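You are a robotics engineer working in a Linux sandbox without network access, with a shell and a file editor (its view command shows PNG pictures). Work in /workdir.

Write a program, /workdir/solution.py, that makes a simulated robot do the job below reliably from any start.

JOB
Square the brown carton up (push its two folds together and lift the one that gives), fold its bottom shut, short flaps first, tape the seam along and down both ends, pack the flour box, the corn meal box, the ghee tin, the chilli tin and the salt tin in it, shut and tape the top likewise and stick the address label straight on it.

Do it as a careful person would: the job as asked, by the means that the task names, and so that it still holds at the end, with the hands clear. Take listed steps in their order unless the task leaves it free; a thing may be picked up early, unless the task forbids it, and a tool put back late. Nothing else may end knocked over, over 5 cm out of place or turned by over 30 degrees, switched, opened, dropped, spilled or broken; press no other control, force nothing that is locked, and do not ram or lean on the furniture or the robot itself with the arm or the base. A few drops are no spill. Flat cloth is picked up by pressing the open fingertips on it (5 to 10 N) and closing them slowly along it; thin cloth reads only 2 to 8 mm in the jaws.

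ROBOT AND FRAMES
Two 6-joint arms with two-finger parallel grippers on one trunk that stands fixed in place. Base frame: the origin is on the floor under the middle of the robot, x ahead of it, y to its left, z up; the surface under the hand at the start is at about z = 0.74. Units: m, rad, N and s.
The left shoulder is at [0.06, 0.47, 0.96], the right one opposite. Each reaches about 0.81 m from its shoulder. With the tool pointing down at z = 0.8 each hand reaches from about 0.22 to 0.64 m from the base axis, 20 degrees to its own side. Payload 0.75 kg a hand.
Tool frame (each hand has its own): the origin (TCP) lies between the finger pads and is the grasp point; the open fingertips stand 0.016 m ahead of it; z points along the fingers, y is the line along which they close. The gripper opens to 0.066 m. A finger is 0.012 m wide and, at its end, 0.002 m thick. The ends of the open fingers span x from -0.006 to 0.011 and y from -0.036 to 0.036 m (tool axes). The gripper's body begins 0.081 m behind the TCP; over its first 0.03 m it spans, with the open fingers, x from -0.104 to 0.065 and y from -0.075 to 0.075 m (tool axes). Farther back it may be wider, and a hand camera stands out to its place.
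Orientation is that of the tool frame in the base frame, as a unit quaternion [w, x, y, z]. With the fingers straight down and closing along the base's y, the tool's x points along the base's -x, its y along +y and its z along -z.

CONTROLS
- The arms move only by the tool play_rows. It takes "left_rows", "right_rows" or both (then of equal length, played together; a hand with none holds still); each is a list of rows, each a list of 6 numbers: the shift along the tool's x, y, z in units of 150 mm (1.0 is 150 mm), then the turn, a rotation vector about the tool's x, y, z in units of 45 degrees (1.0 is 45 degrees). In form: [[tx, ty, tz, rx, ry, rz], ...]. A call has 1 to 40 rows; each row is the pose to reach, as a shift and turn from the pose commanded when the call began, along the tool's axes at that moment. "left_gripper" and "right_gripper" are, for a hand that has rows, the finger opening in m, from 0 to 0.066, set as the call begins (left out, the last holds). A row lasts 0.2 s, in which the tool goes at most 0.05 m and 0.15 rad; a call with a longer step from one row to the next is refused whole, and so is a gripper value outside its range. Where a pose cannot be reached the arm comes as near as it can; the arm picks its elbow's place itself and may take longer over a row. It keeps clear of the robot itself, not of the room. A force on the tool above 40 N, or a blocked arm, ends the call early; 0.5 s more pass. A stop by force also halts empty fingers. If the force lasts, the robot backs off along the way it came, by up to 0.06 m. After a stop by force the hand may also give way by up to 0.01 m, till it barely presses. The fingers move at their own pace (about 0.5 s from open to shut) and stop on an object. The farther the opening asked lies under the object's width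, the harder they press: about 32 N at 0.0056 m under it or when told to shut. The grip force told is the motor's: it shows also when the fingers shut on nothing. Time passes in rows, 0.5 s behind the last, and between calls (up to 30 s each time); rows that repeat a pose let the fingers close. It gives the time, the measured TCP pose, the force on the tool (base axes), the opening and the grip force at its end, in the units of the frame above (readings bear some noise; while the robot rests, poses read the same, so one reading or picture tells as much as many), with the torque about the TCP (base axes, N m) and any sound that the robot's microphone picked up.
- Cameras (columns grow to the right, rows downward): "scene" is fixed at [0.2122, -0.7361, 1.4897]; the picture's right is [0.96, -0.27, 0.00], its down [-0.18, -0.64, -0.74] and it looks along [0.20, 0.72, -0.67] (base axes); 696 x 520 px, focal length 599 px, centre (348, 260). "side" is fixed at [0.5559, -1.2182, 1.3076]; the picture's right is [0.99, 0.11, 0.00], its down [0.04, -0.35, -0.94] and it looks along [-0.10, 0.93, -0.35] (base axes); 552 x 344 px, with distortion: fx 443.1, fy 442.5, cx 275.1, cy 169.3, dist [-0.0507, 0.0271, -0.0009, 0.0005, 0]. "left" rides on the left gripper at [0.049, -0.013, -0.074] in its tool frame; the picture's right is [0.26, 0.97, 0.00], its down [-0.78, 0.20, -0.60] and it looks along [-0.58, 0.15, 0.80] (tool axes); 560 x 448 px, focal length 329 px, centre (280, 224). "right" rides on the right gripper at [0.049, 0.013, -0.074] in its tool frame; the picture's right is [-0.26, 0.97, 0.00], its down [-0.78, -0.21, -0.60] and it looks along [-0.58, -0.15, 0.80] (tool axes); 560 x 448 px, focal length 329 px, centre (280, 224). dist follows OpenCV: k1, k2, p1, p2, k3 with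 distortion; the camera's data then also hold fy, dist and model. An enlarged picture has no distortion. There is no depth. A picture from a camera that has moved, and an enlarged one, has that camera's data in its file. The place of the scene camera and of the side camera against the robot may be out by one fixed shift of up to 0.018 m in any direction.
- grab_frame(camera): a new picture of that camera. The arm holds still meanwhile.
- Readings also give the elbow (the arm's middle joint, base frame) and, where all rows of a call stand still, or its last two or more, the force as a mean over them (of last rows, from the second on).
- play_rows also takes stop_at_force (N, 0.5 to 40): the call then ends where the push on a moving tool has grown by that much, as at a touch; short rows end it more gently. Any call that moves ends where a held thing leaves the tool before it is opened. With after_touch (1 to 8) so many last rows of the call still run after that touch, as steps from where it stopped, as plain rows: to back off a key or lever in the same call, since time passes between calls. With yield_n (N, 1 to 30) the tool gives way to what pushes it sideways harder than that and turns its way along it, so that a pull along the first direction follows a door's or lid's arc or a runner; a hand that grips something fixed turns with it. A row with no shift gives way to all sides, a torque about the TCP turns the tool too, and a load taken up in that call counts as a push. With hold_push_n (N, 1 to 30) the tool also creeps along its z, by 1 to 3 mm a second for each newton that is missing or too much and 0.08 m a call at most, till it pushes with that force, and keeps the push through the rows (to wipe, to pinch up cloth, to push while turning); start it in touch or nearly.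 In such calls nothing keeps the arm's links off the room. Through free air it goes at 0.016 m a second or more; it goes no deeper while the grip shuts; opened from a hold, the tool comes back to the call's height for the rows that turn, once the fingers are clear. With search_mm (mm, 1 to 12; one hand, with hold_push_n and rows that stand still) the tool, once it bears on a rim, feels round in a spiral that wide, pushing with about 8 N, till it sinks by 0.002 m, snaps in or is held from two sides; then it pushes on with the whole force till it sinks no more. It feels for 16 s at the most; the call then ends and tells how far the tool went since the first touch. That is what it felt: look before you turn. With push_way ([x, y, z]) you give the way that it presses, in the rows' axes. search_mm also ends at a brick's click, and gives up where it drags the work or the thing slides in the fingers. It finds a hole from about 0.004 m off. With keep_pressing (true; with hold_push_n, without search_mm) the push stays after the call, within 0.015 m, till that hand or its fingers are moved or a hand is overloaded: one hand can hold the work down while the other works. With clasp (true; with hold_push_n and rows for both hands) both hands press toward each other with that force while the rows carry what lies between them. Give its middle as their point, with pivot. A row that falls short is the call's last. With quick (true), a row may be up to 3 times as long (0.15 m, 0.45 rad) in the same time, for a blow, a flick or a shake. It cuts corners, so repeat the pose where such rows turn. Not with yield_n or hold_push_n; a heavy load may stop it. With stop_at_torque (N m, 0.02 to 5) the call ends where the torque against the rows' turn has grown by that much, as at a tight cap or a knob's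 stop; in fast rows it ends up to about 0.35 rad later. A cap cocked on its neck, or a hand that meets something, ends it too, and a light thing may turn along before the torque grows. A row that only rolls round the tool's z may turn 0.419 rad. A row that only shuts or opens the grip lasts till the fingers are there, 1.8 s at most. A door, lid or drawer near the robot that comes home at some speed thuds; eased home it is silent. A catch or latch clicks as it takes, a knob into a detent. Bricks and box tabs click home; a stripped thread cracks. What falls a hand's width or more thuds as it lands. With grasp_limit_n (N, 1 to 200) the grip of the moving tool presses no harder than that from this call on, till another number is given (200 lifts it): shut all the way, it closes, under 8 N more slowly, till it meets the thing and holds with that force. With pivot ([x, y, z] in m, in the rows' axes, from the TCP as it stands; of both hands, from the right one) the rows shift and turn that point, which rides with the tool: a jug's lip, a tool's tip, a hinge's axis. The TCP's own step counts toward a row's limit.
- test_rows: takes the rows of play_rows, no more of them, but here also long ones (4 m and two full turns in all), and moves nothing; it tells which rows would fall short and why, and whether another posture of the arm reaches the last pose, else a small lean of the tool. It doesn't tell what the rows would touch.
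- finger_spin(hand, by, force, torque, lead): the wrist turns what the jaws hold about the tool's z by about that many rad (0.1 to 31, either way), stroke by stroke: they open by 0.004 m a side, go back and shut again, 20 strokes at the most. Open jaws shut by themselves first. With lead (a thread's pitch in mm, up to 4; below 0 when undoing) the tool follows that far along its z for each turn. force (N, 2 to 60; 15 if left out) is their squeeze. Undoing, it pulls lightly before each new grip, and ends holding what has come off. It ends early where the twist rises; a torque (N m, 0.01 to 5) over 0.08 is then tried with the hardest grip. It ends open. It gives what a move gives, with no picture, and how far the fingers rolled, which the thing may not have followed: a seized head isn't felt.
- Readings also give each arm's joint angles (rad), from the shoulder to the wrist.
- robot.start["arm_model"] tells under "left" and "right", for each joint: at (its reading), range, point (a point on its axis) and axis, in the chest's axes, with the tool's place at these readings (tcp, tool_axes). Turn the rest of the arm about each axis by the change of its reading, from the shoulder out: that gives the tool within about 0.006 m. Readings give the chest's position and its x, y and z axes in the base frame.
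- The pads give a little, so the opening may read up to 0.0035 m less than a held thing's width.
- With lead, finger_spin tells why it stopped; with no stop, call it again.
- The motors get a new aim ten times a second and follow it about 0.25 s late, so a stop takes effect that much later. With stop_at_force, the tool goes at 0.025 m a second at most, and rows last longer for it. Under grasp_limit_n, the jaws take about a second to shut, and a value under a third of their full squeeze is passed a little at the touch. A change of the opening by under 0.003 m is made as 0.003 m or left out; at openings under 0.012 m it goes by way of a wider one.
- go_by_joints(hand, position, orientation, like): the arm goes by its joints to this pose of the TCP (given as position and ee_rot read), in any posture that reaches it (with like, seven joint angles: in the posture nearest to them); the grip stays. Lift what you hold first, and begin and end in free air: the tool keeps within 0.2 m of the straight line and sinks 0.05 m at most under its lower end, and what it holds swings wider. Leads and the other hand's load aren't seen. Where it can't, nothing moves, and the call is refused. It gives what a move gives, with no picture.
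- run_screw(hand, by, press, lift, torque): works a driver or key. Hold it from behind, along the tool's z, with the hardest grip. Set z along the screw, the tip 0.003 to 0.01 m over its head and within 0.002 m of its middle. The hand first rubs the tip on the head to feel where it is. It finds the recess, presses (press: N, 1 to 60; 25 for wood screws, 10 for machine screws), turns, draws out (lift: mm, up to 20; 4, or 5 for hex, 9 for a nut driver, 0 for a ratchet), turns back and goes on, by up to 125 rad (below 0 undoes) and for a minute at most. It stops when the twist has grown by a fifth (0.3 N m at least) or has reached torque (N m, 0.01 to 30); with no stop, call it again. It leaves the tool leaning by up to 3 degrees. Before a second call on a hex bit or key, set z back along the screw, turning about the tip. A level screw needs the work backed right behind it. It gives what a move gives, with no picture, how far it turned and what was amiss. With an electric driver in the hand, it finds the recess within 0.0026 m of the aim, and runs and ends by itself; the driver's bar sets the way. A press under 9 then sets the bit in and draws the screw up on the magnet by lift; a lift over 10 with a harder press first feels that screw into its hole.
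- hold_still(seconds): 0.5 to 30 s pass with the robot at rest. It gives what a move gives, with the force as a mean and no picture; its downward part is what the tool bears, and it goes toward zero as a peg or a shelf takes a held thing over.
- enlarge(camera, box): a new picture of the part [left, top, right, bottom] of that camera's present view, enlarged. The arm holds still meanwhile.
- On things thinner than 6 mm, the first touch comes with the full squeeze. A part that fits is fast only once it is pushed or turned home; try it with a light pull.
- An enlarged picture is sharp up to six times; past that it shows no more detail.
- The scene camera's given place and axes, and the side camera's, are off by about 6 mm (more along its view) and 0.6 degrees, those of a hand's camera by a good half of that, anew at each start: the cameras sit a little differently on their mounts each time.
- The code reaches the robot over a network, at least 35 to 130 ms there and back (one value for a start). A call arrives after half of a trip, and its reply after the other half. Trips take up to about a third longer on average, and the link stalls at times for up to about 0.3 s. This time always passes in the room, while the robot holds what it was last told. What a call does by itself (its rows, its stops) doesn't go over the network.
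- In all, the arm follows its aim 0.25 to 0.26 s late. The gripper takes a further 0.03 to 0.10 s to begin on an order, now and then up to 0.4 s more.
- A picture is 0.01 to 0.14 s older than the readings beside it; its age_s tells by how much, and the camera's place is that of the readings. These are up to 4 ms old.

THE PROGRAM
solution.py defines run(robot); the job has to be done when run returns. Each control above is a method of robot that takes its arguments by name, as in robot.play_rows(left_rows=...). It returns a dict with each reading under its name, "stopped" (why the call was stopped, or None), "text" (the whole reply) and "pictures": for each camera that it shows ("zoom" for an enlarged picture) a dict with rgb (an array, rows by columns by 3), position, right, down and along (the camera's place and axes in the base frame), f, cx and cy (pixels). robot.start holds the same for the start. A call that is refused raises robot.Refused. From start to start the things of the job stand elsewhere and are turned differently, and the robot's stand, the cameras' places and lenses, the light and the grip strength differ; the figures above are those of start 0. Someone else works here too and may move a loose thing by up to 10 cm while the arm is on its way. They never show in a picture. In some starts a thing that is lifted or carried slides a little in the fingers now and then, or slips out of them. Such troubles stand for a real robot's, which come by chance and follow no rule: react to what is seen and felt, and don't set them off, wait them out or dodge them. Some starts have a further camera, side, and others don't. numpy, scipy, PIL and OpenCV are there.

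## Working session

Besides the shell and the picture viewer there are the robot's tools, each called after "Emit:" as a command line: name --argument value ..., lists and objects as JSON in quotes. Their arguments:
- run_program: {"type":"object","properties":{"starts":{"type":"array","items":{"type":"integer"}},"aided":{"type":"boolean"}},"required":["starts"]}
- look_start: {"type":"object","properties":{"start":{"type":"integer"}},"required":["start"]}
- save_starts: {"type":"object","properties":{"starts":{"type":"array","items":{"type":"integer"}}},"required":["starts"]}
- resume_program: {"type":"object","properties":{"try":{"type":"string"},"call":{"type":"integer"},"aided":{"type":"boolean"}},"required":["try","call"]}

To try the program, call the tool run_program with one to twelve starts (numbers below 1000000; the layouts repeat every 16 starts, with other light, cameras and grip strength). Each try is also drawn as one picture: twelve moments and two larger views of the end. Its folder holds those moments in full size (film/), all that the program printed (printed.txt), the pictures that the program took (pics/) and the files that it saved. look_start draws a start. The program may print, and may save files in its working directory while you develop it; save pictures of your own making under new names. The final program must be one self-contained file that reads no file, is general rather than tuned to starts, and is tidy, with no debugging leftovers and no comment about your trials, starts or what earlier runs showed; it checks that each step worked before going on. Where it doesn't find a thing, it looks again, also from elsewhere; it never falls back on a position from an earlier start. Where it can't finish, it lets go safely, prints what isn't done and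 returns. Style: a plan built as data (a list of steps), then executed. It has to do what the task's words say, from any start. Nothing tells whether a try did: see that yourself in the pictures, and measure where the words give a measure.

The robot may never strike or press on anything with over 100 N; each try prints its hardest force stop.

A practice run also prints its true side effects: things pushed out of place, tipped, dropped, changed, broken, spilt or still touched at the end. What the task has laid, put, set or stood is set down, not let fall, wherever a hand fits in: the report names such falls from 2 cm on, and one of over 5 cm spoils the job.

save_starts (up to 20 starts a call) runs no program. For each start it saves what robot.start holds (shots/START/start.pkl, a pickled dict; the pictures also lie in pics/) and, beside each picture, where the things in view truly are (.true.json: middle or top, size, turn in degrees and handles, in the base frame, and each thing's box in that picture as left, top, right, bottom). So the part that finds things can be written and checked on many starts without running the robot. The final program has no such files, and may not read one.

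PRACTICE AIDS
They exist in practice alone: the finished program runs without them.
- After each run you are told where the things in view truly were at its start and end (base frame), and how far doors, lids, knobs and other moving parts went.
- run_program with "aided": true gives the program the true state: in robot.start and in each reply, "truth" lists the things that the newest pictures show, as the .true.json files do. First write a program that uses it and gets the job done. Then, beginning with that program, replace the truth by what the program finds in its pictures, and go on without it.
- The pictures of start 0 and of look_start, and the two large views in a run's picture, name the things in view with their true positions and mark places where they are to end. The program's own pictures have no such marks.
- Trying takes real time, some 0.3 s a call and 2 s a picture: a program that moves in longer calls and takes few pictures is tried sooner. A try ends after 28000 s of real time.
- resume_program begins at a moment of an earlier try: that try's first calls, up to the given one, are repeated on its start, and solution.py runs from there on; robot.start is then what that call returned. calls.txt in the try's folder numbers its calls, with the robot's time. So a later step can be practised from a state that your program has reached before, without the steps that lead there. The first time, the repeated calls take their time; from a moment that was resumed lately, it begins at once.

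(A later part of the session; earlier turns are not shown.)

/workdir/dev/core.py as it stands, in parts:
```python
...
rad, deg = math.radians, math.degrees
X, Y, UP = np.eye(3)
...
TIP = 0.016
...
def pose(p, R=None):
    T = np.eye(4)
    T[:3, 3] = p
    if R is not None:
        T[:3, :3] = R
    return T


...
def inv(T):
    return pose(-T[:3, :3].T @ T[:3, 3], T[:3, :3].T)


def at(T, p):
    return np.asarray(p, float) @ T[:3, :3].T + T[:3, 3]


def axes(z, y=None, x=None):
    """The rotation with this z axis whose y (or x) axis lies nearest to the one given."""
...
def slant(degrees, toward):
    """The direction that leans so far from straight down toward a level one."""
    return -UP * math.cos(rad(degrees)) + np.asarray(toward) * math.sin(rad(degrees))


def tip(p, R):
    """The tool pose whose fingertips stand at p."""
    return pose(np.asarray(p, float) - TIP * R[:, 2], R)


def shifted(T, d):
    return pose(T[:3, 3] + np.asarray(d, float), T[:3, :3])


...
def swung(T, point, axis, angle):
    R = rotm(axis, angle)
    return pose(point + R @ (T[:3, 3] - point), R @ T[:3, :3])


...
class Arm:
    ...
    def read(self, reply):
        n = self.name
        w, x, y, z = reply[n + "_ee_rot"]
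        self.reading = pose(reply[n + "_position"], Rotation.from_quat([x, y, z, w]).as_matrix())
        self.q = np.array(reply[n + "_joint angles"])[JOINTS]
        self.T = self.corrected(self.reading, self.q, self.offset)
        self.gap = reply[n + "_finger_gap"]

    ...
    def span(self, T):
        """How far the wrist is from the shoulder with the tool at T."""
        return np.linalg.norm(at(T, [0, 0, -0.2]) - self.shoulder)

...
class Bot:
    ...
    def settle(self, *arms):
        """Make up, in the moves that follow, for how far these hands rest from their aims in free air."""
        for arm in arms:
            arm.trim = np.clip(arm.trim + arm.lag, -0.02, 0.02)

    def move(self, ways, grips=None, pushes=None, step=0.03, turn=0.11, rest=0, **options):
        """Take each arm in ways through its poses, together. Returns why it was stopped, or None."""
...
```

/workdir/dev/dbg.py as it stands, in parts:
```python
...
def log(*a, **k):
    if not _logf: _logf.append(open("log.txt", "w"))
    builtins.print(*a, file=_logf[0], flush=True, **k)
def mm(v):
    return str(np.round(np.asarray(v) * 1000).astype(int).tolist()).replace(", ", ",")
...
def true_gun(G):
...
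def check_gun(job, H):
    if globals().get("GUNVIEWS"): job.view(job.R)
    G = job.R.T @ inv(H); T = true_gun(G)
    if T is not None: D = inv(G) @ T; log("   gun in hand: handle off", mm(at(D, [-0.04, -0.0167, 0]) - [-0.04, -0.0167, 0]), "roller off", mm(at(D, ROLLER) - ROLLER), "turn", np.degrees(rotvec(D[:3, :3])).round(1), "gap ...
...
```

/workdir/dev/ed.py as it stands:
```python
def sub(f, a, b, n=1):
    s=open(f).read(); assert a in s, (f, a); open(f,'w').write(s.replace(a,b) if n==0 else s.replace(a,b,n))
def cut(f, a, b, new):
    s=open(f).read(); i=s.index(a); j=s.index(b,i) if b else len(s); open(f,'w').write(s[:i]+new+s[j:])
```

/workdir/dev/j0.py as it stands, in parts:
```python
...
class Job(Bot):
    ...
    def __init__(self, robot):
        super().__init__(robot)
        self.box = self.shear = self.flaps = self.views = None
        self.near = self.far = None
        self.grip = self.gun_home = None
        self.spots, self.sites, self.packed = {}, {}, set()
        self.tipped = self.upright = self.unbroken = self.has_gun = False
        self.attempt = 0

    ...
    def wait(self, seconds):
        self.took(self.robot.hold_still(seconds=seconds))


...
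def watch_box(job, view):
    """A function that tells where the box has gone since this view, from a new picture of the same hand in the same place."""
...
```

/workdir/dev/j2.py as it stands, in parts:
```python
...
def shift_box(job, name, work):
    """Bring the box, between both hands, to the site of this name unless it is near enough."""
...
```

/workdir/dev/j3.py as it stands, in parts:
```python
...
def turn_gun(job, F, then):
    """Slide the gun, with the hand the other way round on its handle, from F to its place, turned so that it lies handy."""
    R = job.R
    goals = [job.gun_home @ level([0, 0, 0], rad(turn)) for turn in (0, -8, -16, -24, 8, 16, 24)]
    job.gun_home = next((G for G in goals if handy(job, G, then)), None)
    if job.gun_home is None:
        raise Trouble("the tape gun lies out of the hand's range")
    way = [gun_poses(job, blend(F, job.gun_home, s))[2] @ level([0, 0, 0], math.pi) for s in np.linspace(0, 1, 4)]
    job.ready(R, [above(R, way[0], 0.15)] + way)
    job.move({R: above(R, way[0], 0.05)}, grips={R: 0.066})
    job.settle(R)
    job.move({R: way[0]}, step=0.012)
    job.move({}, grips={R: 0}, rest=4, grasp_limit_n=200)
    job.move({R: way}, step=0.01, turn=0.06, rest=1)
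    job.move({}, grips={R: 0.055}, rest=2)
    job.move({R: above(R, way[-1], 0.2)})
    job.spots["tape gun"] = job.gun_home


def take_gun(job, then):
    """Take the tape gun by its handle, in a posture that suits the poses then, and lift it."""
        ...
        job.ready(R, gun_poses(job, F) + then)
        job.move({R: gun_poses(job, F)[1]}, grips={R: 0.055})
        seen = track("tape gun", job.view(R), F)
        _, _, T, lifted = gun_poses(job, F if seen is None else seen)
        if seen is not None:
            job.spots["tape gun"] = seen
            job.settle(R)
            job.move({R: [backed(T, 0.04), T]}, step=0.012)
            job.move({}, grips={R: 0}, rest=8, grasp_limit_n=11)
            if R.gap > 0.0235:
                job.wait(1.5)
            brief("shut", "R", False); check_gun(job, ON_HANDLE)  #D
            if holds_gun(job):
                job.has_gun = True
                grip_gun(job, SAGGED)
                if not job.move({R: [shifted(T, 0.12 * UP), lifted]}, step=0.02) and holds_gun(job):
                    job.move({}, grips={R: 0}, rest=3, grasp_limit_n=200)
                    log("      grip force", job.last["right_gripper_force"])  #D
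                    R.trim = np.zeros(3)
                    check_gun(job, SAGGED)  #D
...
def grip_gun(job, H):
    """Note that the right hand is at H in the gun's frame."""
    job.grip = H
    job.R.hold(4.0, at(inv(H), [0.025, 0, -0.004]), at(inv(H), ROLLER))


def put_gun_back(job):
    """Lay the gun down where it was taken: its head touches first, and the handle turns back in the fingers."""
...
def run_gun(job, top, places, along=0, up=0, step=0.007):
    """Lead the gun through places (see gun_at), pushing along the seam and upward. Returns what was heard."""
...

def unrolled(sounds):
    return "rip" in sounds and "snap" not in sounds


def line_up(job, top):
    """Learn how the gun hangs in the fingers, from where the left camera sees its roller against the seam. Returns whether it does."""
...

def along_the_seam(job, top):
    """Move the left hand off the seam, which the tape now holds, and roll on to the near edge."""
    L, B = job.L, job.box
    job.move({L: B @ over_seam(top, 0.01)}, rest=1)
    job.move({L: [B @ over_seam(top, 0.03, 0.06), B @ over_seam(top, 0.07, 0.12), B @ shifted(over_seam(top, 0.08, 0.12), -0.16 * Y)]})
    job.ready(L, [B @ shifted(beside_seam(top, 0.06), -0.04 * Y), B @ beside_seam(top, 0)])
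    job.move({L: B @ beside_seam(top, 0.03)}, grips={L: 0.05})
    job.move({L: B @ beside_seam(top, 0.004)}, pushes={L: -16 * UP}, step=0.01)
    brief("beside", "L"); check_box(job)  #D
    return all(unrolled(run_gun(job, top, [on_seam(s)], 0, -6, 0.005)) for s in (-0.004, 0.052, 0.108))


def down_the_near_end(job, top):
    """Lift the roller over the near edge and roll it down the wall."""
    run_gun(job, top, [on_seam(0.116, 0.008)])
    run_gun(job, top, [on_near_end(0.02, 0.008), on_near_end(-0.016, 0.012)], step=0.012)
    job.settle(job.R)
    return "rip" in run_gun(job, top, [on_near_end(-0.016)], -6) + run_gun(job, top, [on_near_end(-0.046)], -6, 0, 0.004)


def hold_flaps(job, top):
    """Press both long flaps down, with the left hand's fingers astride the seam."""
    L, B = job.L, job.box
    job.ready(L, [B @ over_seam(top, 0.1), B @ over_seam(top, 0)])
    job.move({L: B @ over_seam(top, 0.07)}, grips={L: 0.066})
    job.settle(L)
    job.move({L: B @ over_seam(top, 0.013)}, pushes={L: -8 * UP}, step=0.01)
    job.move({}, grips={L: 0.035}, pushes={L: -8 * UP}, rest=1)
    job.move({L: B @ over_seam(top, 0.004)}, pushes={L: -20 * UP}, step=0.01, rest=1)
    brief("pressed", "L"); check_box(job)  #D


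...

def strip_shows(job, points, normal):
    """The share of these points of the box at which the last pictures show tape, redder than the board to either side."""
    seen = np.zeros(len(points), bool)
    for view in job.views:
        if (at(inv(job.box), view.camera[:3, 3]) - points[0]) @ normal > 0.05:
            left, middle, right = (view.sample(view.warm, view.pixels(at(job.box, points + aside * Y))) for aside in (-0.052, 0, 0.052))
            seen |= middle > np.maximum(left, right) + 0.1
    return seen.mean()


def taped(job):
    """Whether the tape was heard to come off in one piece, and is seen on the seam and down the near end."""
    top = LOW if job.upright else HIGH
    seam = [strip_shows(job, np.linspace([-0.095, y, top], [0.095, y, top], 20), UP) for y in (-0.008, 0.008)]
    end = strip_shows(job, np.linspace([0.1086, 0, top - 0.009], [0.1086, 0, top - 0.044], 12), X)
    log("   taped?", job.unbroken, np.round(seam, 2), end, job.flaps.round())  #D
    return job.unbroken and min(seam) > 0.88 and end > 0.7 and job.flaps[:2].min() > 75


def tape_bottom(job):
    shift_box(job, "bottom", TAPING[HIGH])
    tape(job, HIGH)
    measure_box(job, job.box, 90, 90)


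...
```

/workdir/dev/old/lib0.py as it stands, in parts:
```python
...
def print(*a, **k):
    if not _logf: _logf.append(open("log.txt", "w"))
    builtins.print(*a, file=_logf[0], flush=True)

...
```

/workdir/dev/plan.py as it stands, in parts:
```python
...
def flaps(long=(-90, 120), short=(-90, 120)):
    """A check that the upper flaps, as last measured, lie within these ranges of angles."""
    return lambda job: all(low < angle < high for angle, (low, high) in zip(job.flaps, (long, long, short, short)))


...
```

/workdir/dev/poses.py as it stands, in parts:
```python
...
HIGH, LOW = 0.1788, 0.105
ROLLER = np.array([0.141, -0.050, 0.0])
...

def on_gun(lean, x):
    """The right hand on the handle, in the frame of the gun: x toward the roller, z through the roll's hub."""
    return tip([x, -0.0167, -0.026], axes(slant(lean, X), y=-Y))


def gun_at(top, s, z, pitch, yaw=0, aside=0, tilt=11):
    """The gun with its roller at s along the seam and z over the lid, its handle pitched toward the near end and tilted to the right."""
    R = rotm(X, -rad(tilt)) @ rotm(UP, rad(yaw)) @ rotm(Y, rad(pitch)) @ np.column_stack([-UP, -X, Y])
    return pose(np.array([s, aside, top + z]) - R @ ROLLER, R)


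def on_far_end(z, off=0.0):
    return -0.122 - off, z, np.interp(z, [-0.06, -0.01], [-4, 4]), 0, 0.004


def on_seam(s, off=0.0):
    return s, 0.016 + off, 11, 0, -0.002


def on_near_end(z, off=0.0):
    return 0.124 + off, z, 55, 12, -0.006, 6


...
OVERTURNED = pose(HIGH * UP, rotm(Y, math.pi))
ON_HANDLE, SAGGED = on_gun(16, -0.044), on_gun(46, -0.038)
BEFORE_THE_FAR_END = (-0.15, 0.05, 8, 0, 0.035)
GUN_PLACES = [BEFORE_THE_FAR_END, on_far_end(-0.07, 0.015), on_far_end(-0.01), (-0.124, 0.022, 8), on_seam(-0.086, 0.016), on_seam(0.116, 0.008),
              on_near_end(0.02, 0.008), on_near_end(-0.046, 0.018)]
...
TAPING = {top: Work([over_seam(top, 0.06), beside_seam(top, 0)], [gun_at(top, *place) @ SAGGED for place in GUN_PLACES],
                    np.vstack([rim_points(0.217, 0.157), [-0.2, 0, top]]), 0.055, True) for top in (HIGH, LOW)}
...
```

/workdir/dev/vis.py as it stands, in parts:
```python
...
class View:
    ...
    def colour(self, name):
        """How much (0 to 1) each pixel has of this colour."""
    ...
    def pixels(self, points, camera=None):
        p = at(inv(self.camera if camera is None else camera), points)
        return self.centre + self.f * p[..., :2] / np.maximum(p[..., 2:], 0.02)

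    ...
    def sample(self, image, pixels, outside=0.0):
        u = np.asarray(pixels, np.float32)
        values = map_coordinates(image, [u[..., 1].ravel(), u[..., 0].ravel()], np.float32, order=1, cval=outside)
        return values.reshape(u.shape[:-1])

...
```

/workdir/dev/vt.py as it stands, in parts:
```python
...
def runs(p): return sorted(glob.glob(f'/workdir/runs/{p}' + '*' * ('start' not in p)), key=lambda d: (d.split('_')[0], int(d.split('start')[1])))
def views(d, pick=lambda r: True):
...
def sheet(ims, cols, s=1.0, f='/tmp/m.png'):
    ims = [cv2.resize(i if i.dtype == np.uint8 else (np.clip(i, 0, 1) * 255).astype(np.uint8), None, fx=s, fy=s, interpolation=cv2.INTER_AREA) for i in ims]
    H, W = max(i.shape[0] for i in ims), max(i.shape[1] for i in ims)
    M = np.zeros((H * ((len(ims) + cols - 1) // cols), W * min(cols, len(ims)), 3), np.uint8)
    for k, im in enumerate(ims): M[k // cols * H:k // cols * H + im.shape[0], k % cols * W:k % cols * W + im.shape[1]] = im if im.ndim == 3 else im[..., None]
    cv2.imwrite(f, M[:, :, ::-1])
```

```bash
cd /workdir/dev && cat > /tmp/e.py <<'E'
exec(open('ed.py').read())
sub('j3.py','''            job.move({}, grips={R: 0}, rest=8, grasp_limit_n=11)
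            if R.gap > 0.0235:
                job.wait(1.5)
''','''            job.move({}, grips={R: 0}, rest=4, grasp_limit_n=200)
            log("      full grip", mm(R.gap), job.last["right_gripper_force"])  #D
            job.move({}, grips={R: 0}, rest=4, grasp_limit_n=11)
            log("      light grip", mm(R.gap), job.last["right_gripper_force"])  #D
''')
E
python3 /tmp/e.py; cat > /tmp/x1.py <<'E'
STOP=6
def after(job):
    top=HIGH; R=job.R
    shift_box(job, "bottom", TAPING[HIGH])
    box = watch_box(job, job.views[0])
    take_gun(job, [job.box @ gun_at(top, *place) @ SAGGED for place in GUN_PLACES])
    right = box()[:3, 1]
    hold_flaps(job, top)
    for force in (6, 3, 4.5, 8, 10, 6):
        log("FORCE", force)
        run_gun(job, top, [BEFORE_THE_FAR_END], step=0.03)
        for _ in range(2):
            run_gun(job, top, [on_far_end(0.022, 0.015)], step=0.015)
            line_up(job, top)
        run_gun(job, top, [on_far_end(-0.066, 0.015)], step=0.02)
        job.settle(R)
        for z in np.arange(-0.066, -0.004, 0.005):
            run_gun(job, top, [on_far_end(z)], force); log("       gap", job.R.gap, job.last["right_gripper_force"])
        run_gun(job, top, [on_far_end(z, 0.004)])
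        R.trim = np.zeros(3)
        job.move({R: [shifted(R.aim, 0.13 * right + 0.02 * UP), shifted(R.aim, 0.13 * right + 0.1 * UP)]}, step=0.02)
        check_gun(job, SAGGED)
    log("END")
E
./b "$(cat /tmp/x1.py)"; cat ed.py
```

```text
def sub(f, a, b, n=1):
    s=open(f).read(); assert a in s, (f, a); open(f,'w').write(s.replace(a,b) if n==0 else s.replace(a,b,n))
def cut(f, a, b, new):
    s=open(f).read(); i=s.index(a); j=s.index(b,i) if b else len(s); open(f,'w').write(s[:i]+new+s[j:])
```

Emit:
run_program --starts '[17,19,18]' --aided true

```text
start 17: the program ran to its end; ended at 504 s after 301 calls; force stops 0; side effects: kit carton back bottom is still touched; kit carton front bottom is still touched; kit gun is still touched; picture: runs/110_start17/film.png
truly, at the start (base frame, m): flour box middle [0.62, 0.308, 0.761], turned -93.0 degrees; brown carton inside top [0.332, 0.086, 0.818], turned -91.0 degrees; corn meal box middle [0.731, 0.37, 0.761], turned 6.0 degrees; ghee tin middle [0.624, 0.458, 0.761], turned 84.0 degrees; chilli tin middle [0.559, 0.208, 0.758], turned 151.0 degrees; salt tin middle [0.461, 0.404, 0.758], turned -81.0 degrees; address label middle [0.534, -0.435, 0.815], turned -112.0 degrees; brown carton back wall middle [0.375, -0.065, 0.751], turned to 178.0 degrees (shut 90.0, open 0.0); brown carton back bottom flap middle [0.286, -0.064, 0.751], turned to 0.0 degrees (shut 90.0, open 0.0); brown carton right wall middle [0.374, -0.095, 0.744], turned to 2.0 degrees (shut 90.0, open 0.0); brown carton right bottom flap middle [0.289, -0.094, 0.744], turned to -0.0 degrees (shut 90.0, open 0.0); brown carton back top flap middle [0.463, -0.066, 0.751], turned to 0.0 degrees (shut 90.0,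 open 0.0); brown carton right top flap middle [0.459, -0.096, 0.744], turned to -0.0 degrees (shut 90.0, open 0.0); brown carton front bottom flap middle [0.287, 0.086, 0.742], turned to 0.0 degrees (shut 90.0, open 0.0); brown carton left wall middle [0.377, 0.115, 0.748], turned to 2.0 degrees (shut 90.0, open 0.0); brown carton left bottom flap middle [0.292, 0.116, 0.748], turned to 0.0 degrees (shut 90.0, open 0.0)
truly, at the end (base frame, m): brown carton middle [0.361, -0.061, 0.866], turned -25.0 degrees; flour box middle [0.62, 0.308, 0.761], turned -93.0 degrees; brown carton inside top [0.394, 0.009, 0.911], turned -25.0 degrees; corn meal box middle [0.731, 0.37, 0.761], turned 6.0 degrees; ghee tin middle [0.624, 0.458, 0.761], turned 84.0 degrees; chilli tin middle [0.559, 0.208, 0.758], turned 151.0 degrees; salt tin middle [0.461, 0.404, 0.758], turned -81.0 degrees; address label middle [0.534, -0.435, 0.815], turned -112.0 degrees; brown carton left bottom flap middle [0.334, 0.035, 0.913], turned to 90.2 degrees (shut 90.0, open 0.0); brown carton back bottom flap middle [0.417, 0.041, 0.917], turned to 90.3 degrees (shut 90.0, open 0.0); brown carton front bottom flap middle [0.377, -0.026, 0.917], turned to 90.3 degrees (shut 90.0, open 0.0); red tape gun middle [0.481, -0.205, 1.141], turned 36.0 degrees; brown carton left wall middle [0.301, 0.053, 0.866], turned to 87.4 degrees (shut 90.0, open 0.0); brown carton back wall middle [0.433, 0.075, 0.866], turned to 92.6 degrees (shut 90.0, open 0.0); brown carton right bottom flap middle [0.46, -0.021, 0.913], turned to 90.2 degrees (shut 90.0, open 0.0); brown carton right wall middle [0.494, -0.039, 0.866], turned to 87.4 degrees (shut 90.0, open 0.0)
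truly, parts that move: brown carton back wall turns from 90 (shut) to 0 (open) degrees: 178 at the start, 45 to 178 on the way, 92.6 at the end; brown carton back bottom flap turns from 90 (shut) to 0 (open) degrees: 0 at the start, -1.9 to 90.3 on the way, 90.3 at the end; brown carton right wall turns from 90 (shut) to 0 (open) degrees: 2 at the start, 2 to 135 on the way, 87.4 at the end; brown carton right bottom flap turns from 90 (shut) to 0 (open) degrees: -0 at the start, -0 to 145.4 on the way, 90.2 at the end; brown carton back top flap turns from 90 (shut) to 0 (open) degrees: 0 at the start, 0 to 2.2 on the way, 0.4 at the end; brown carton right top flap turns from 90 (shut) to 0 (open) degrees: -0 at the start, -0 to -0 on the way, 0 at the end; brown carton front bottom flap turns from 90 (shut) to 0 (open) degrees: 0 at the start, 0 to 90.3 on the way, 90.3 at the end; brown carton left wall turns from 90 (shut) to 0 (open) degrees: 2 at the start, 2 to 135 on the way, 87.4 at the end

start 19: the program ran to its end; ended at 539 s after 307 calls; force stops 0; side effects: kit carton back bottom is still touched; kit carton front bottom is still touched; kit gun is still touched; picture: runs/110_start19/film.png
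truly, at the start (base frame, m): brown carton middle [0.369, 0.206, 0.742], turned -80.0 degrees; flour box middle [0.594, 0.34, 0.761], turned 102.0 degrees; brown carton inside top [0.325, 0.199, 0.818], turned -80.0 degrees; corn meal box middle [0.336, 0.544, 0.761], turned 82.0 degrees; ghee tin middle [0.608, 0.475, 0.761], turned -56.0 degrees; chilli tin middle [0.525, 0.426, 0.758], turned 84.0 degrees; salt tin middle [0.286, 0.375, 0.758], turned -155.0 degrees; address label middle [0.431, -0.408, 0.815], turned -61.0 degrees; brown carton back bottom flap middle [0.307, 0.044, 0.751], turned to 0.0 degrees (shut 90.0, open 0.0); brown carton right bottom flap middle [0.316, 0.015, 0.744], turned to -0.0 degrees (shut 90.0, open 0.0); brown carton back wall middle [0.394, 0.059, 0.751], turned to 178.0 degrees (shut 90.0, open 0.0); brown carton front bottom flap middle [0.282, 0.192, 0.742], turned to 0.0 degrees (shut 90.0, open 0.0); brown carton left bottom flap middle [0.28, 0.222, 0.748], turned to 0.0 degrees (shut 90.0, open 0.0); brown carton back top flap middle [0.482, 0.073, 0.751], turned to 0.0 degrees (shut 90.0, open 0.0); brown carton right top flap middle [0.483, 0.043, 0.744], turned to -0.0 degrees (shut 90.0, open 0.0); brown carton left wall middle [0.364, 0.236, 0.748], turned to 2.0 degrees (shut 90.0, open 0.0)
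truly, at the end (base frame, m): brown carton middle [0.331, -0.046, 0.866], turned -25.0 degrees; flour box middle [0.594, 0.34, 0.761], turned 102.0 degrees; brown carton inside top [0.363, 0.023, 0.911], turned -25.0 degrees; corn meal box middle [0.336, 0.544, 0.761], turned 82.0 degrees; ghee tin middle [0.608, 0.475, 0.761], turned -56.0 degrees; chilli tin middle [0.525, 0.426, 0.758], turned 84.0 degrees; salt tin middle [0.286, 0.375, 0.758], turned -155.0 degrees; address label middle [0.431, -0.408, 0.815], turned -61.0 degrees; brown carton left bottom flap middle [0.303, 0.049, 0.913], turned to 90.2 degrees (shut 90.0, open 0.0); brown carton front bottom flap middle [0.347, -0.012, 0.917], turned to 90.3 degrees (shut 90.0, open 0.0); brown carton back bottom flap middle [0.385, 0.055, 0.917], turned to 90.3 degrees (shut 90.0, open 0.0); red tape gun middle [0.454, -0.189, 1.14], turned 35.0 degrees; brown carton left wall middle [0.269, 0.067, 0.866], turned to 87.4 degrees (shut 90.0, open 0.0); brown carton back wall middle [0.401, 0.09, 0.866], turned to 92.6 degrees (shut 90.0, open 0.0); brown carton right bottom flap middle [0.429, -0.006, 0.913], turned to 90.1 degrees (shut 90.0, open 0.0); brown carton left top flap middle [0.269, 0.067, 0.782], turned to -0.0 degrees (shut 90.0, open 0.0)
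truly, parts that move: brown carton back bottom flap turns from 90 (shut) to 0 (open) degrees: 0 at the start, -2.1 to 90.3 on the way, 90.3 at the end; brown carton right bottom flap turns from 90 (shut) to 0 (open) degrees: -0 at the start, -0 to 147.3 on the way, 90.1 at the end; brown carton back wall turns from 90 (shut) to 0 (open) degrees: 178 at the start, 45 to 178 on the way, 92.6 at the end; brown carton front bottom flap turns from 90 (shut) to 0 (open) degrees: 0 at the start, 0 to 90.3 on the way, 90.3 at the end; brown carton left bottom flap turns from 90 (shut) to 0 (open) degrees: 0 at the start, 0 to 145.3 on the way, 90.2 at the end; brown carton back top flap turns from 90 (shut) to 0 (open) degrees: 0 at the start, 0 to 1.2 on the way, 0.7 at the end; brown carton right top flap turns from 90 (shut) to 0 (open) degrees: -0 at the start, -0 to -0 on the way, -0 at the end; brown carton left wall turns from 90 (shut) to 0 (open) degrees: 2 at the start, 2 to 97.7 on the way, 87.4 at the end

start 18: the program ran to its end; ended at 530 s after 308 calls; force stops 0; side effects: kit carton back bottom is still touched; kit carton front bottom is still touched; kit gun is still touched; picture: runs/110_start18/film.png
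truly, at the start (base frame, m): brown carton middle [0.37, 0.205, 0.742], turned -90.0 degrees; flour box middle [0.495, 0.374, 0.761], turned 74.0 degrees; brown carton inside top [0.325, 0.205, 0.818], turned -90.0 degrees; corn meal box middle [0.442, 0.542, 0.761], turned -91.0 degrees; ghee tin middle [0.342, 0.431, 0.761], turned 68.0 degrees; chilli tin middle [0.23, 0.383, 0.758], turned -97.0 degrees; salt tin middle [0.267, 0.513, 0.758], turned -13.0 degrees; address label middle [0.475, -0.31, 0.815], turned -90.0 degrees; brown carton back bottom flap middle [0.281, 0.055, 0.751], turned to 0.0 degrees (shut 90.0, open 0.0); brown carton right bottom flap middle [0.285, 0.025, 0.744], turned to -0.0 degrees (shut 90.0, open 0.0); brown carton back wall middle [0.37, 0.055, 0.751], turned to 178.0 degrees (shut 90.0, open 0.0); brown carton right wall middle [0.37, 0.025, 0.744], turned to 2.0 degrees (shut 90.0, open 0.0); brown carton back top flap middle [0.459, 0.055, 0.751], turned to 0.0 degrees (shut 90.0, open 0.0); red tape gun middle [0.384, -0.151, 0.769], turned 10.0 degrees; brown carton front bottom flap middle [0.281, 0.205, 0.742], turned to 0.0 degrees (shut 90.0, open 0.0); brown carton left bottom flap middle [0.285, 0.235, 0.748], turned to 0.0 degrees (shut 90.0, open 0.0)
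truly, at the end (base frame, m): flour box middle [0.495, 0.374, 0.761], turned 74.0 degrees; brown carton inside top [0.314, 0.042, 0.911], turned -11.0 degrees; corn meal box middle [0.442, 0.542, 0.761], turned -91.0 degrees; ghee tin middle [0.342, 0.431, 0.761], turned 68.0 degrees; chilli tin middle [0.23, 0.383, 0.758], turned -97.0 degrees; salt tin middle [0.267, 0.513, 0.758], turned -13.0 degrees; address label middle [0.475, -0.31, 0.815], turned -90.0 degrees; brown carton left bottom flap middle [0.249, 0.053, 0.913], turned to 90.2 degrees (shut 90.0, open 0.0); brown carton front bottom flap middle [0.307, 0.004, 0.917], turned to 90.3 degrees (shut 90.0, open 0.0); brown carton back bottom flap middle [0.326, 0.079, 0.917], turned to 90.3 degrees (shut 90.0, open 0.0); red tape gun middle [0.455, -0.146, 1.144], turned 50.0 degrees; brown carton left wall middle [0.211, 0.062, 0.866], turned to 88.0 degrees (shut 90.0, open 0.0); brown carton back wall middle [0.333, 0.117, 0.866], turned to 92.0 degrees (shut 90.0, open 0.0); brown carton right bottom flap middle [0.384, 0.03, 0.913], turned to 90.1 degrees (shut 90.0, open 0.0); brown carton right wall middle [0.421, 0.022, 0.866], turned to 88.0 degrees (shut 90.0, open 0.0); brown carton left top flap middle [0.212, 0.062, 0.781], turned to -0.0 degrees (shut 90.0, open 0.0)
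truly, parts that move: brown carton back bottom flap turns from 90 (shut) to 0 (open) degrees: 0 at the start, -1.9 to 90.3 on the way, 90.3 at the end; brown carton right bottom flap turns from 90 (shut) to 0 (open) degrees: -0 at the start, -0 to 147.7 on the way, 90.1 at the end; brown carton back wall turns from 90 (shut) to 0 (open) degrees: 178 at the start, 45 to 178 on the way, 92 at the end; brown carton right wall turns from 90 (shut) to 0 (open) degrees: 2 at the start, 2 to 135 on the way, 88 at the end; brown carton back top flap turns from 90 (shut) to 0 (open) degrees: 0 at the start, 0 to 2 on the way, 1.5 at the end; brown carton front bottom flap turns from 90 (shut) to 0 (open) degrees: 0 at the start, 0 to 90.3 on the way, 90.3 at the end; brown carton left bottom flap turns from 90 (shut) to 0 (open) degrees: 0 at the start, 0 to 148.1 on the way, 90.2 at the end; brown carton left wall turns from 90 (shut) to 0 (open) degrees: 2 at the start, 2 to 95.7 on the way, 88 at the end
```

```bash
cd /workdir/runs; cat > /tmp/fx.py <<'E'
import re,glob,sys
for d in sorted(glob.glob('/workdir/runs/%s_start*'%sys.argv[1])):
    L=open(d+'/log.txt').read().splitlines(); heard=''; out=None; prev=None
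    print(d)
    for l in L:
        if 'grip' in l or 'gun in hand' in l or 'STOPPED' in l or 'EXC' in l: print('     ',l.strip()[:110])
        if l.startswith(('FORCE','END')):
            if out: print(' '.join(out), 'gap',np.round(np.mean(gaps),1),'defl',np.round(np.mean(df)),'y',min(ys),max(ys))
            out=[l]; ys=[]; gaps=[]; df=[]; heard=''
        import numpy as np
        if 'heard' in l: heard+=' '.join(re.findall('rip|snap',l))+' '
        if l.strip().startswith('gap'): gaps.append(float(l.split()[1])*1000)
        m=re.match(r'\s+\[(-?\d+),(-?\d+)\] \[(-?\d+),(-?\d+),(-?\d+)\] \d+ true \[(-?\d+),(-?\d+),(-?\d+)\]',l)
        if m and out:
            s,z,rs,_,_,ts,ty,tz=map(int,m.groups())
            if s==-122:
                ys.append(ty); df.append(rs-ts)
            if s in(-122,-126) and heard: out.append(f'{heard.strip()}@{z}({prev}>{tz})')
            prev=tz; heard=''
E
python3 /tmp/fx.py 110
```

```text
/workdir/runs/110_start17
      full grip 22 24.7
      light grip 22 10.5
      gun in hand: handle off [-5,-4,-2] roller off [-5,-3,-4] turn [-0.1  0.6  0.1] gap 22
      grip force 24.8
      gun in hand: handle off [1,-3,-4] roller off [1,-3,-12] turn [1.1 2.4 0.1] gap 22
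      gun in hand: handle off [3,4,-2] roller off [3,7,-8] turn [-0.9  2.   0.7] gap 22
FORCE 6 rip@-41(-52>-42) rip@-16(-25>-17) gap 23.4 defl 27.0 y -7 -2
      gun in hand: handle off [2,4,-2] roller off [3,7,-7] turn [-1.1  1.7  1. ] gap 22
FORCE 3 gap 21.9 defl 6.0 y -5 3
      gun in hand: handle off [4,5,-2] roller off [4,8,-7] turn [0.5 1.4 0.9] gap 22
FORCE 4.5 rip@-6(-15>-12) gap 22.3 defl 14.0 y -6 1
      gun in hand: handle off [6,4,0] roller off [7,8,10] turn [ 0.4 -3.3  1.2] gap 22
FORCE 8 rip@-41(-55>-50) rip@-31(-42>-39) gap 24.3 defl 36.0 y 2 10
      gun in hand: handle off [8,5,3] roller off [8,12,29] turn [-1.8 -7.8  2. ] gap 22
FORCE 10 gap 26.0 defl 51.0 y 10 19
      gun in hand: handle off [10,5,3] roller off [10,10,27] turn [-0.6 -7.5  1.7] gap 22
FORCE 6 rip@-6(-26>-22) gap 22.4 defl 26.0 y -9 -6
/workdir/runs/110_start18
      full grip 22 26.1
      light grip 22 10.7
      gun in hand: handle off [1,-2,-2] roller off [1,-1,-2] turn [-0.5  0.2  0.4] gap 22
      grip force 25.6
      gun in hand: handle off [5,-1,-1] roller off [5,0,-7] turn [-0.6  2.   0.4] gap 22
      gun in hand: handle off [3,6,-4] roller off [4,9,-11] turn [1.2 1.7 1. ] gap 22
FORCE 6 rip@-41(-55>-50) rip@-26(-41>-38) rip@-6(-19>-13) gap 23.4 defl 21.0 y -5 -1
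      gun in hand: handle off [3,6,-4] roller off [3,9,-10] turn [1.2 1.8 1. ] gap 22
FORCE 3 gap 21.9 defl 4.0 y -1 4
      gun in hand: handle off [4,6,-4] roller off [4,9,-11] turn [1.2 1.8 1.1] gap 22
FORCE 4.5 rip@-41(-54>-49) rip@-31(-43>-38) rip@-6(-20>-13) gap 22.2 defl 11.0 y -2 2
      gun in hand: handle off [6,7,-3] roller off [7,12,4] turn [-0.9 -2.   1.7] gap 22
FORCE 8 rip@-36(-53>-48) rip@-26(-45>-38) rip@-6(-16>-13) gap 23.8 defl 31.0 y -1 9
      gun in hand: handle off [9,8,0] roller off [8,14,23] turn [-1.6 -7.3  2.1] gap 22
FORCE 10 gap 25.4 defl 45.0 y 0 12
      gun in hand: handle off [10,6,1] roller off [10,14,22] turn [-1.2 -6.7  2.2] gap 22
FORCE 6 rip@-6(-29>-23) gap 22.6 defl 24.0 y -8 -7
/workdir/runs/110_start19
      full grip 22 33.1
      light grip 22 10.1
      gun in hand: handle off [0,1,-1] roller off [-1,-1,-2] turn [-0.6  0.3 -0.7] gap 22
      grip force 32.6
      gun in hand: handle off [3,1,-1] roller off [3,0,-5] turn [-0.7  1.4 -0.3] gap 22
      gun in hand: handle off [4,2,-4] roller off [4,3,-4] turn [0.8 0.  0.6] gap 22
FORCE 6 rip@-46(-60>-49) rip@-31(-44>-39) rip@-11(-23>-17) gap 23.0 defl 19.0 y -2 2
      gun in hand: handle off [3,2,-4] roller off [3,2,-4] turn [0.3 0.  0.2] gap 22
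FORCE 3 gap 22.0 defl 4.0 y -1 3
      gun in hand: handle off [4,2,-4] roller off [5,4,-4] turn [-0.3  0.2  0.8] gap 22
FORCE 4.5 rip@-41(-56>-50) rip@-31(-44>-38) rip@-6(-19>-15) gap 22.1 defl 10.0 y -2 2
      gun in hand: handle off [6,2,-1] roller off [5,5,14] turn [-1.7 -4.7  0.6] gap 22
FORCE 8 gap 23.6 defl 28.0 y 3 14
      gun in hand: handle off [8,3,1] roller off [6,11,35] turn [ -3.  -10.3   2.1] gap 21
FORCE 10 gap 24.6 defl 39.0 y 6 19
      gun in hand: handle off [9,3,2] roller off [8,13,33] turn [-1.  -9.9  3.2] gap 22
FORCE 6 rip@-31(-53>-48) rip@-21(-43>-38) gap 22.1 defl 19.0 y -7 -3
```

```bash
cd /workdir/dev && grep "^== 7" /workdir/runs/110_start19/log.txt; cat > /tmp/x1.py <<'E'
STOP=6; RESUME="110_start19"
def on_gun2(lean, x, z): return tip([x, -0.0167, z], axes(slant(lean, X), y=-Y))
def after(job):
    global ON_HANDLE, SAGGED
    top=HIGH; R=job.R
    hold_flaps(job, top)
    for depth in (-0.026, -0.018, -0.011):
        ON_HANDLE = on_gun2(16, -0.044 - (depth + 0.026) * 0.29, depth)
        SAGGED = swung(ON_HANDLE, at(ON_HANDLE, [0, 0, 0]), Y, -rad(30)) if depth > -0.026 else on_gun(46, -0.038)
        take_gun(job, [job.box @ gun_at(top, *place) @ SAGGED for place in GUN_PLACES])
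        right = job.box[:3, 1]
        for pitch in (0, -20):
            for grip in (24, 20, 17, 14):
                log("FORCE", depth, pitch, grip)
                run_gun(job, top, [BEFORE_THE_FAR_END], step=0.03)
                job.move({}, grips={R: 0}, rest=3, grasp_limit_n=grip)
                G = true_gun(R.T @ inv(job.grip)); H = inv(G) @ R.T
                log("   true grip", mm(at(H, [0, 0, TIP])), np.degrees(np.arctan2(H[0, 2], -H[2, 2])).round(1), job.last["right_gripper_force"])
                if pitch == 0 and grip == 24: grip_gun(job, on_gun2(np.degrees(np.arctan2(H[0, 2], -H[2, 2])), *at(H, [0, 0, TIP])[[0, 2]]))
                far = lambda z, off=0: (-0.122 - off, z, on_far_end(z)[2] + pitch, 0, 0.004)
                for _ in range(2):
                    run_gun(job, top, [on_far_end(0.022, 0.015)], step=0.015)
                    line_up(job, top)
                run_gun(job, top, [far(0.022, 0.018), far(-0.06, 0.015)], step=0.02)
                log("   span", mm(R.span(R.aim)))
                job.settle(R)
                for z in np.arange(-0.06, -0.004, 0.007):
                    run_gun(job, top, [far(z)], 6); log("       gap", job.R.gap, job.last["right_gripper_force"])
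                run_gun(job, top, [far(z, 0.004)])
                R.trim = np.zeros(3)
                job.move({R: [shifted(R.aim, 0.13 * right + 0.02 * UP), shifted(R.aim, 0.13 * right + 0.1 * UP)]}, step=0.02)
        job.move({}, grips={R: 0}, rest=3, grasp_limit_n=200)
        put_gun_back(job)
    log("END")
E
./b "$(cat /tmp/x1.py)"
```

```text
== 7 tape the bottom (call 164, 370 s, view 34)
```

Emit:
resume_program --try "110_start19" --call 164 --aided true

```text
start 19: the program ran to its end; ended at 1052 s after 469 calls; force stops 0; side effects: kit carton back bottom is still touched; kit carton front bottom is still touched; picture: runs/111_start19/film.png
truly, at the start (base frame, m): brown carton middle [0.369, 0.206, 0.742], turned -80.0 degrees; flour box middle [0.594, 0.34, 0.761], turned 102.0 degrees; brown carton inside top [0.325, 0.199, 0.818], turned -80.0 degrees; corn meal box middle [0.336, 0.544, 0.761], turned 82.0 degrees; ghee tin middle [0.608, 0.475, 0.761], turned -56.0 degrees; chilli tin middle [0.525, 0.426, 0.758], turned 84.0 degrees; salt tin middle [0.286, 0.375, 0.758], turned -155.0 degrees; address label middle [0.431, -0.408, 0.815], turned -61.0 degrees; brown carton back bottom flap middle [0.307, 0.044, 0.751], turned to 0.0 degrees (shut 90.0, open 0.0); brown carton right bottom flap middle [0.316, 0.015, 0.744], turned to -0.0 degrees (shut 90.0, open 0.0); brown carton back wall middle [0.394, 0.059, 0.751], turned to 178.0 degrees (shut 90.0, open 0.0); brown carton front bottom flap middle [0.282, 0.192, 0.742], turned to 0.0 degrees (shut 90.0, open 0.0); brown carton left bottom flap middle [0.28, 0.222, 0.748], turned to 0.0 degrees (shut 90.0, open 0.0); brown carton back top flap middle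 [0.482, 0.073, 0.751], turned to 0.0 degrees (shut 90.0, open 0.0); brown carton right top flap middle [0.483, 0.043, 0.744], turned to -0.0 degrees (shut 90.0, open 0.0); brown carton left wall middle [0.364, 0.236, 0.748], turned to 2.0 degrees (shut 90.0, open 0.0)
truly, at the end (base frame, m): brown carton middle [0.33, -0.045, 0.866], turned -25.0 degrees; flour box middle [0.594, 0.34, 0.761], turned 102.0 degrees; brown carton inside top [0.363, 0.025, 0.911], turned -25.0 degrees; corn meal box middle [0.336, 0.544, 0.761], turned 82.0 degrees; ghee tin middle [0.608, 0.475, 0.761], turned -56.0 degrees; chilli tin middle [0.525, 0.426, 0.758], turned 84.0 degrees; salt tin middle [0.286, 0.375, 0.758], turned -155.0 degrees; address label middle [0.431, -0.408, 0.815], turned -61.0 degrees; brown carton left bottom flap middle [0.303, 0.051, 0.913], turned to 90.3 degrees (shut 90.0, open 0.0); brown carton front bottom flap middle [0.346, -0.01, 0.917], turned to 90.3 degrees (shut 90.0, open 0.0); brown carton back bottom flap middle [0.385, 0.057, 0.917], turned to 90.3 degrees (shut 90.0, open 0.0); brown carton left wall middle [0.269, 0.068, 0.866], turned to 87.4 degrees (shut 90.0, open 0.0); brown carton back wall middle [0.401, 0.092, 0.866], turned to 92.6 degrees (shut 90.0, open 0.0); brown carton right bottom flap middle [0.429, -0.004, 0.913], turned to 90.1 degrees (shut 90.0, open 0.0); brown carton right wall middle [0.462, -0.022, 0.866], turned to 87.4 degrees (shut 90.0, open 0.0); brown carton left top flap middle [0.269, 0.068, 0.782], turned to -0.0 degrees (shut 90.0, open 0.0)
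truly, parts that move: brown carton back bottom flap turns from 90 (shut) to 0 (open) degrees: 0 at the start, -2.1 to 90.4 on the way, 90.3 at the end; brown carton right bottom flap turns from 90 (shut) to 0 (open) degrees: -0 at the start, -0 to 147.3 on the way, 90.1 at the end; brown carton back wall turns from 90 (shut) to 0 (open) degrees: 178 at the start, 45 to 178 on the way, 92.6 at the end; brown carton front bottom flap turns from 90 (shut) to 0 (open) degrees: 0 at the start, 0 to 90.3 on the way, 90.3 at the end; brown carton left bottom flap turns from 90 (shut) to 0 (open) degrees: 0 at the start, 0 to 145.3 on the way, 90.3 at the end; brown carton back top flap turns from 90 (shut) to 0 (open) degrees: 0 at the start, 0 to 1.2 on the way, 0.7 at the end; brown carton right top flap turns from 90 (shut) to 0 (open) degrees: -0 at the start, -0 to -0 on the way, -0 at the end; brown carton left wall turns from 90 (shut) to 0 (open) degrees: 2 at the start, 2 to 135 on the way, 87.4 at the end
```

```bash
cd /workdir/runs; sed -i "s/if 'grip' in l or/if 'true grip' in l or 'span' in l or/; s/or 'gun in hand' in l //" /tmp/fx.py; python3 /tmp/fx.py 111 | cut -c1-150
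```

```text
/workdir/runs/111_start19
      true grip [-38,-18,-22] 47.4 20.6
      span 511
FORCE -0.026 0 24 rip@-39(-56>-48) gap 23.5 defl 25.0 y 0 11
      true grip [-42,-18,-24] 43.2 19.6
      span 499
FORCE -0.026 0 20 gap 23.2 defl 25.0 y 0 13
      true grip [-46,-19,-26] 37.9 19.0
      span 487
FORCE -0.026 0 17 gap 23.2 defl 29.0 y 2 19
      true grip [-49,-19,-27] 35.4 16.3
      span 477
FORCE -0.026 0 14 gap 23.2 defl 31.0 y 0 6
      true grip [-54,-18,-29] 34.3 19.3
      span 528
FORCE -0.026 -20 24 gap 22.4 defl 20.0 y -13 -8
      true grip [-58,-18,-31] 31.9 17.8
      span 524
FORCE -0.026 -20 20 gap 21.8 defl 19.0 y -5 -3
      true grip [-64,-18,-32] 29.5 17.9
      span 518
FORCE -0.026 -20 17 gap 22.7 defl 26.0 y -4 0
      true grip [-70,-19,-34] 25.5 15.9
      span 510
FORCE -0.026 -20 14 gap 23.0 defl 30.0 y 2 4
      true grip [-39,-18,-15] 51.4 20.0
      span 519
FORCE -0.018 0 24 rip@-39(-57>-47) rip@-32(-47>-39) rip@-11(-26>-18) gap 23.2 defl 20.0 y -5 1
      true grip [-42,-18,-15] 51.1 18.9
      span 519
FORCE -0.018 0 20 rip@-32(-53>-43) rip@-25(-43>-36) gap 23.2 defl 21.0 y -5 0
      true grip [-45,-18,-15] 51.4 19.1
      span 519
FORCE -0.018 0 17 rip@-32(-55>-45) rip@-25(-45>-38) gap 23.6 defl 23.0 y -3 1
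      true grip [-47,-18,-15] 51.0 14.8
      span 519
FORCE -0.018 0 14 gap 24.3 defl 28.0 y -2 3
      true grip [-50,-18,-17] 49.2 19.2
      span 572
FORCE -0.018 -20 24 rip@-25(-56>-48) rip@-11(-40>-35) gap 23.7 defl 19.0 y -2 0
      true grip [-54,-19,-18] 47.4 19.1
      span 567
FORCE -0.018 -20 20 rip@-11(-41>-39) gap 24.1 defl 22.0 y -5 2
      true grip [-58,-18,-19] 44.4 17.2
      span 557
FORCE -0.018 -20 17 gap 25.1 defl 32.0 y 0 5
      true grip [-63,-18,-22] 40.4 15.4
      span 545
FORCE -0.018 -20 14 gap 25.0 defl 34.0 y 8 15
      true grip [-42,-19,-8] 55.3 20.5
      span 528
FORCE -0.011 0 24 rip@-46(-63>-52) rip@-25(-40>-32) rip@-11(-24>-19) gap 23.0 defl 20.0 y -5 0
      true grip [-45,-19,-7] 54.2 19.8
      span 525
FORCE -0.011 0 20 rip@-39(-58>-49) rip@-25(-40>-34) rip@-11(-27>-19) gap 23.0 defl 20.0 y -5 0
      true grip [-47,-19,-7] 52.9 19.7
      span 522
FORCE -0.011 0 17 rip@-39(-62>-52) rip@-25(-43>-36) gap 23.2 defl 21.0 y -3 0
      true grip [-50,-18,-6] 51.2 16.1
      span 517
FORCE -0.011 0 14 gap 24.2 defl 27.0 y -1 6
      true grip [-53,-18,-8] 48.1 18.8
      span 568
FORCE -0.011 -20 24 rip@-25(-55>-47) rip@-11(-39>-31) gap 23.8 defl 21.0 y -3 1
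      true grip [-58,-19,-8] 43.6 18.9
      span 556
FORCE -0.011 -20 20 gap 24.5 defl 27.0 y 0 10
      true grip [-62,-18,-10] 36.6 19.5
      span 535
FORCE -0.011 -20 17 gap 24.9 defl 33.0 y 12 18
      true grip [-68,-18,-11] 27.0 14.6
      span 513
FORCE -0.011 -20 14 gap 25.3 defl 36.0 y 13 17
```

```bash
cd /workdir/dev && grep -A2 "gun down" /workdir/runs/111_start19/log.txt | cut -c1-120; cat > /tmp/e.py <<'E'
exec(open('ed.py').read())
sub('poses.py','''def on_gun(lean, x):
    """The right hand on the handle, in the frame of the gun: x toward the roller, z through the roll's hub."""
    return tip([x, -0.0167, -0.026], axes(slant(lean, X), y=-Y))''','''def on_gun(lean, x, z):
    """The right hand on the handle, in the frame of the gun: x toward the roller, z through the roll's hub."""
    return tip([x, -0.0167, z], axes(slant(lean, X), y=-Y))''')
sub('poses.py','ON_HANDLE, SAGGED = on_gun(16, -0.044), on_gun(46, -0.038)','ON_HANDLE, SAGGED = on_gun(16, -0.042, -0.012), on_gun(54.5, -0.036, -0.009)')
sub('j3.py','''            log("      full grip", mm(R.gap), job.last["right_gripper_force"])  #D
''','')
sub('j3.py','''            log("      light grip", mm(R.gap), job.last["right_gripper_force"])  #D
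''','')
cut('j3.py','def unrolled(sounds):','def along_the_seam','''def rips(sounds):
    """How often the tape was heard to unroll before it snapped."""
    return sounds.split("snap")[0].count("rip")


def line_up(job, top):
    """Learn how the gun hangs in the fingers, from where the left camera sees its roller against the seam."""
    B, view = job.box @ pose(top * UP), job.view(job.L)
    roller = at(inv(B) @ job.R.T @ inv(job.grip), ROLLER)
    ys = np.arange(-0.09, 0.0901, 0.001)
    across = lambda image, *ends: view.sample(image, view.pixels(at(B, np.linspace(*ends, 20)[:, None] + ys[:, None] * Y))).mean(0)
    orange, band = (2 * view.colour("orange") - 1) * (1 - view.hidden), np.r_[-np.ones(6), np.ones(49), -np.ones(6)] / 61
    lid, strip = across(view.light, -0.065 * X, -0.035 * X), np.convolve(across(orange, -0.1 * X, -0.08 * X), band, "same")
    covered = strip.max() > 0.2
    if covered and roller[0] > -0.11:
        return
    line = strip if covered and roller[0] < -0.11 else np.minimum(np.roll(lid, 4), np.roll(lid, -4)) - lid
    seam = ys[np.argmax(line * (np.abs(ys) < 0.02))]
    match = np.convolve(across(orange, *(roller * [1, 0, 1] + [0.01, 0, z] for z in (-0.004, 0.016))), band, "same")
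    miss = ys[np.argmax(match)] - seam - roller[1]
    log("      line up: seam", mm(seam), covered, round(strip.max(), 2), "roller", mm(ys[np.argmax(match)] - seam), "miss", mm(miss), round(match.max(), 2), "view", view.n)  #D
    if match.max() < 0.2:
        raise Snag
    grip_gun(job, swung(job.grip, job.grip[:3, 3], Y, miss / 0.18))


def up_the_far_end(job, top):
    """Roll the tape up to the edge, whose height shows by where it takes; it rips for each finger's breadth that it sticks."""
    run_gun(job, top, [BEFORE_THE_FAR_END], step=0.03)
    for force in (6, 6.8, 5.3):
        for _ in range(2):
            run_gun(job, top, [on_far_end(0.022, 0.015)], step=0.015)
            line_up(job, top)
        run_gun(job, top, [on_far_end(-0.066, 0.015)], step=0.02)
        job.settle(job.R)
        z, heard = -0.07, []
        while z < np.clip(heard[0] + 0.036 if heard else 0, -0.016, 0.002):
            z += 0.004
            *before, after = run_gun(job, top, [on_far_end(z)], force).split("snap")
            heard = heard * (not before) + [z] * ("rip" in after)
        run_gun(job, top, [on_far_end(z, 0.002)])
        job.edge = z
        if len(heard) > 2:
            break
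    return len(heard) > 1


def onto_the_lid(job, top):
    """Lift the roller over the far edge and roll it on till the tape holds the flaps."""
    run_gun(job, top, [(-0.124, 0.026, 8), on_seam(-0.088, 0.016)])
    line_up(job, top)
    sounds = (run_gun(job, top, [on_seam(-0.088, 0.01)]) + run_gun(job, top, [on_seam(-0.088)], 0, -6, 0.004)
              + run_gun(job, top, [on_seam(-0.06)], 0, -6, 0.005))
    return "snap" not in sounds and rips(sounds)


''')
sub('j3.py','''    return all(unrolled(run_gun(job, top, [on_seam(s)], 0, -6, 0.005)) for s in (-0.004, 0.052, 0.108))''',
'''    stretches = (run_gun(job, top, [on_seam(s)], 0, -6, 0.005) for s in (-0.004, 0.052, 0.11))
    return all("snap" not in sounds and rips(sounds) for sounds in stretches)''')
cut('j3.py','    run_gun(job, top, [on_seam(0.116, 0.008)])','def hold_flaps','''    run_gun(job, top, [on_seam(0.116, 0.008)])
    run_gun(job, top, [on_near_end(0.02, 0.008), on_near_end(job.edge - 0.002, 0.012)], step=0.012)
    job.settle(job.R)
    sounds = "".join(run_gun(job, top, [on_near_end(job.edge - 0.002)], -force) for force in (2, 3.5, 5, 6))
    return rips(sounds + run_gun(job, top, [on_near_end(job.edge - 0.04)], -6, 0, 0.002)) > 1


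''')
cut('j3.py','def strip_shows','def tape_bottom','''def taped(job):
    """Whether the tape was heard to come off in one piece from end to end, and is seen all along the seam, redder than the board."""
    top, seen = LOW if job.upright else HIGH, False
    points = np.array([np.linspace([-0.095, y, top], [0.095, y, top], 20) for y in (-0.008, 0.008)])
    for view in job.views:
        left, middle, right = (view.sample(view.warm, view.pixels(at(job.box, points + aside * Y))) for aside in (-0.052, 0, 0.052))
        seen |= middle > np.maximum(left, right) + 0.1
    log("   taped?", job.unbroken, seen.mean(1), job.flaps.round())  #D
    return job.unbroken and seen.mean(1).min() > 0.88 and job.flaps[:2].min() > 70


''')
sub('j0.py','self.grip = self.gun_home = None','self.grip = self.gun_home = self.edge = None')
E
python3 /tmp/e.py
cat > /tmp/lu.py <<'E'
exec(open('/workdir/dev/vt.py').read())
import re
# offline look at the line-up pictures with tape on the lid
ims=[]
for d in ('109_start21','109_start27','109_start25','109_start18'):
    L=open(runs(d)[0]+'/log.txt').read().splitlines()
    ns=[int(l.split()[-1]) for l in L if 'line up' in l]
    for v in views(d,lambda r:r['n'] in ns[1:6:1])[:5]: ims.append(v.rgb)
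sheet(ims,5,0.5)
E
python3 /tmp/lu.py
```

```text
    gun down R lag=[2,-2,2] g=17.8
   gun in hand: handle off [38,1,10] roller off [36,-4,-6] turn [ 2.8  4.5 -1.6] gap 18
   spot tape gun [424,-198] off [-35,2] 2.0
--
    gun down R lag=[2,-1,0] g=21.8
   gun in hand: handle off [28,1,5] roller off [28,-1,-4] turn [ 0.8  2.6 -0.5] gap 22
   spot tape gun [424,-198] off [-26,1] 1.0
--
    gun down R lag=[0,2,2] g=21.8
   gun in hand: handle off [28,0,2] roller off [27,-2,1] turn [-0.3  0.3 -0.6] gap 22
   spot tape gun [424,-198] off [-28,3] 1.0
```

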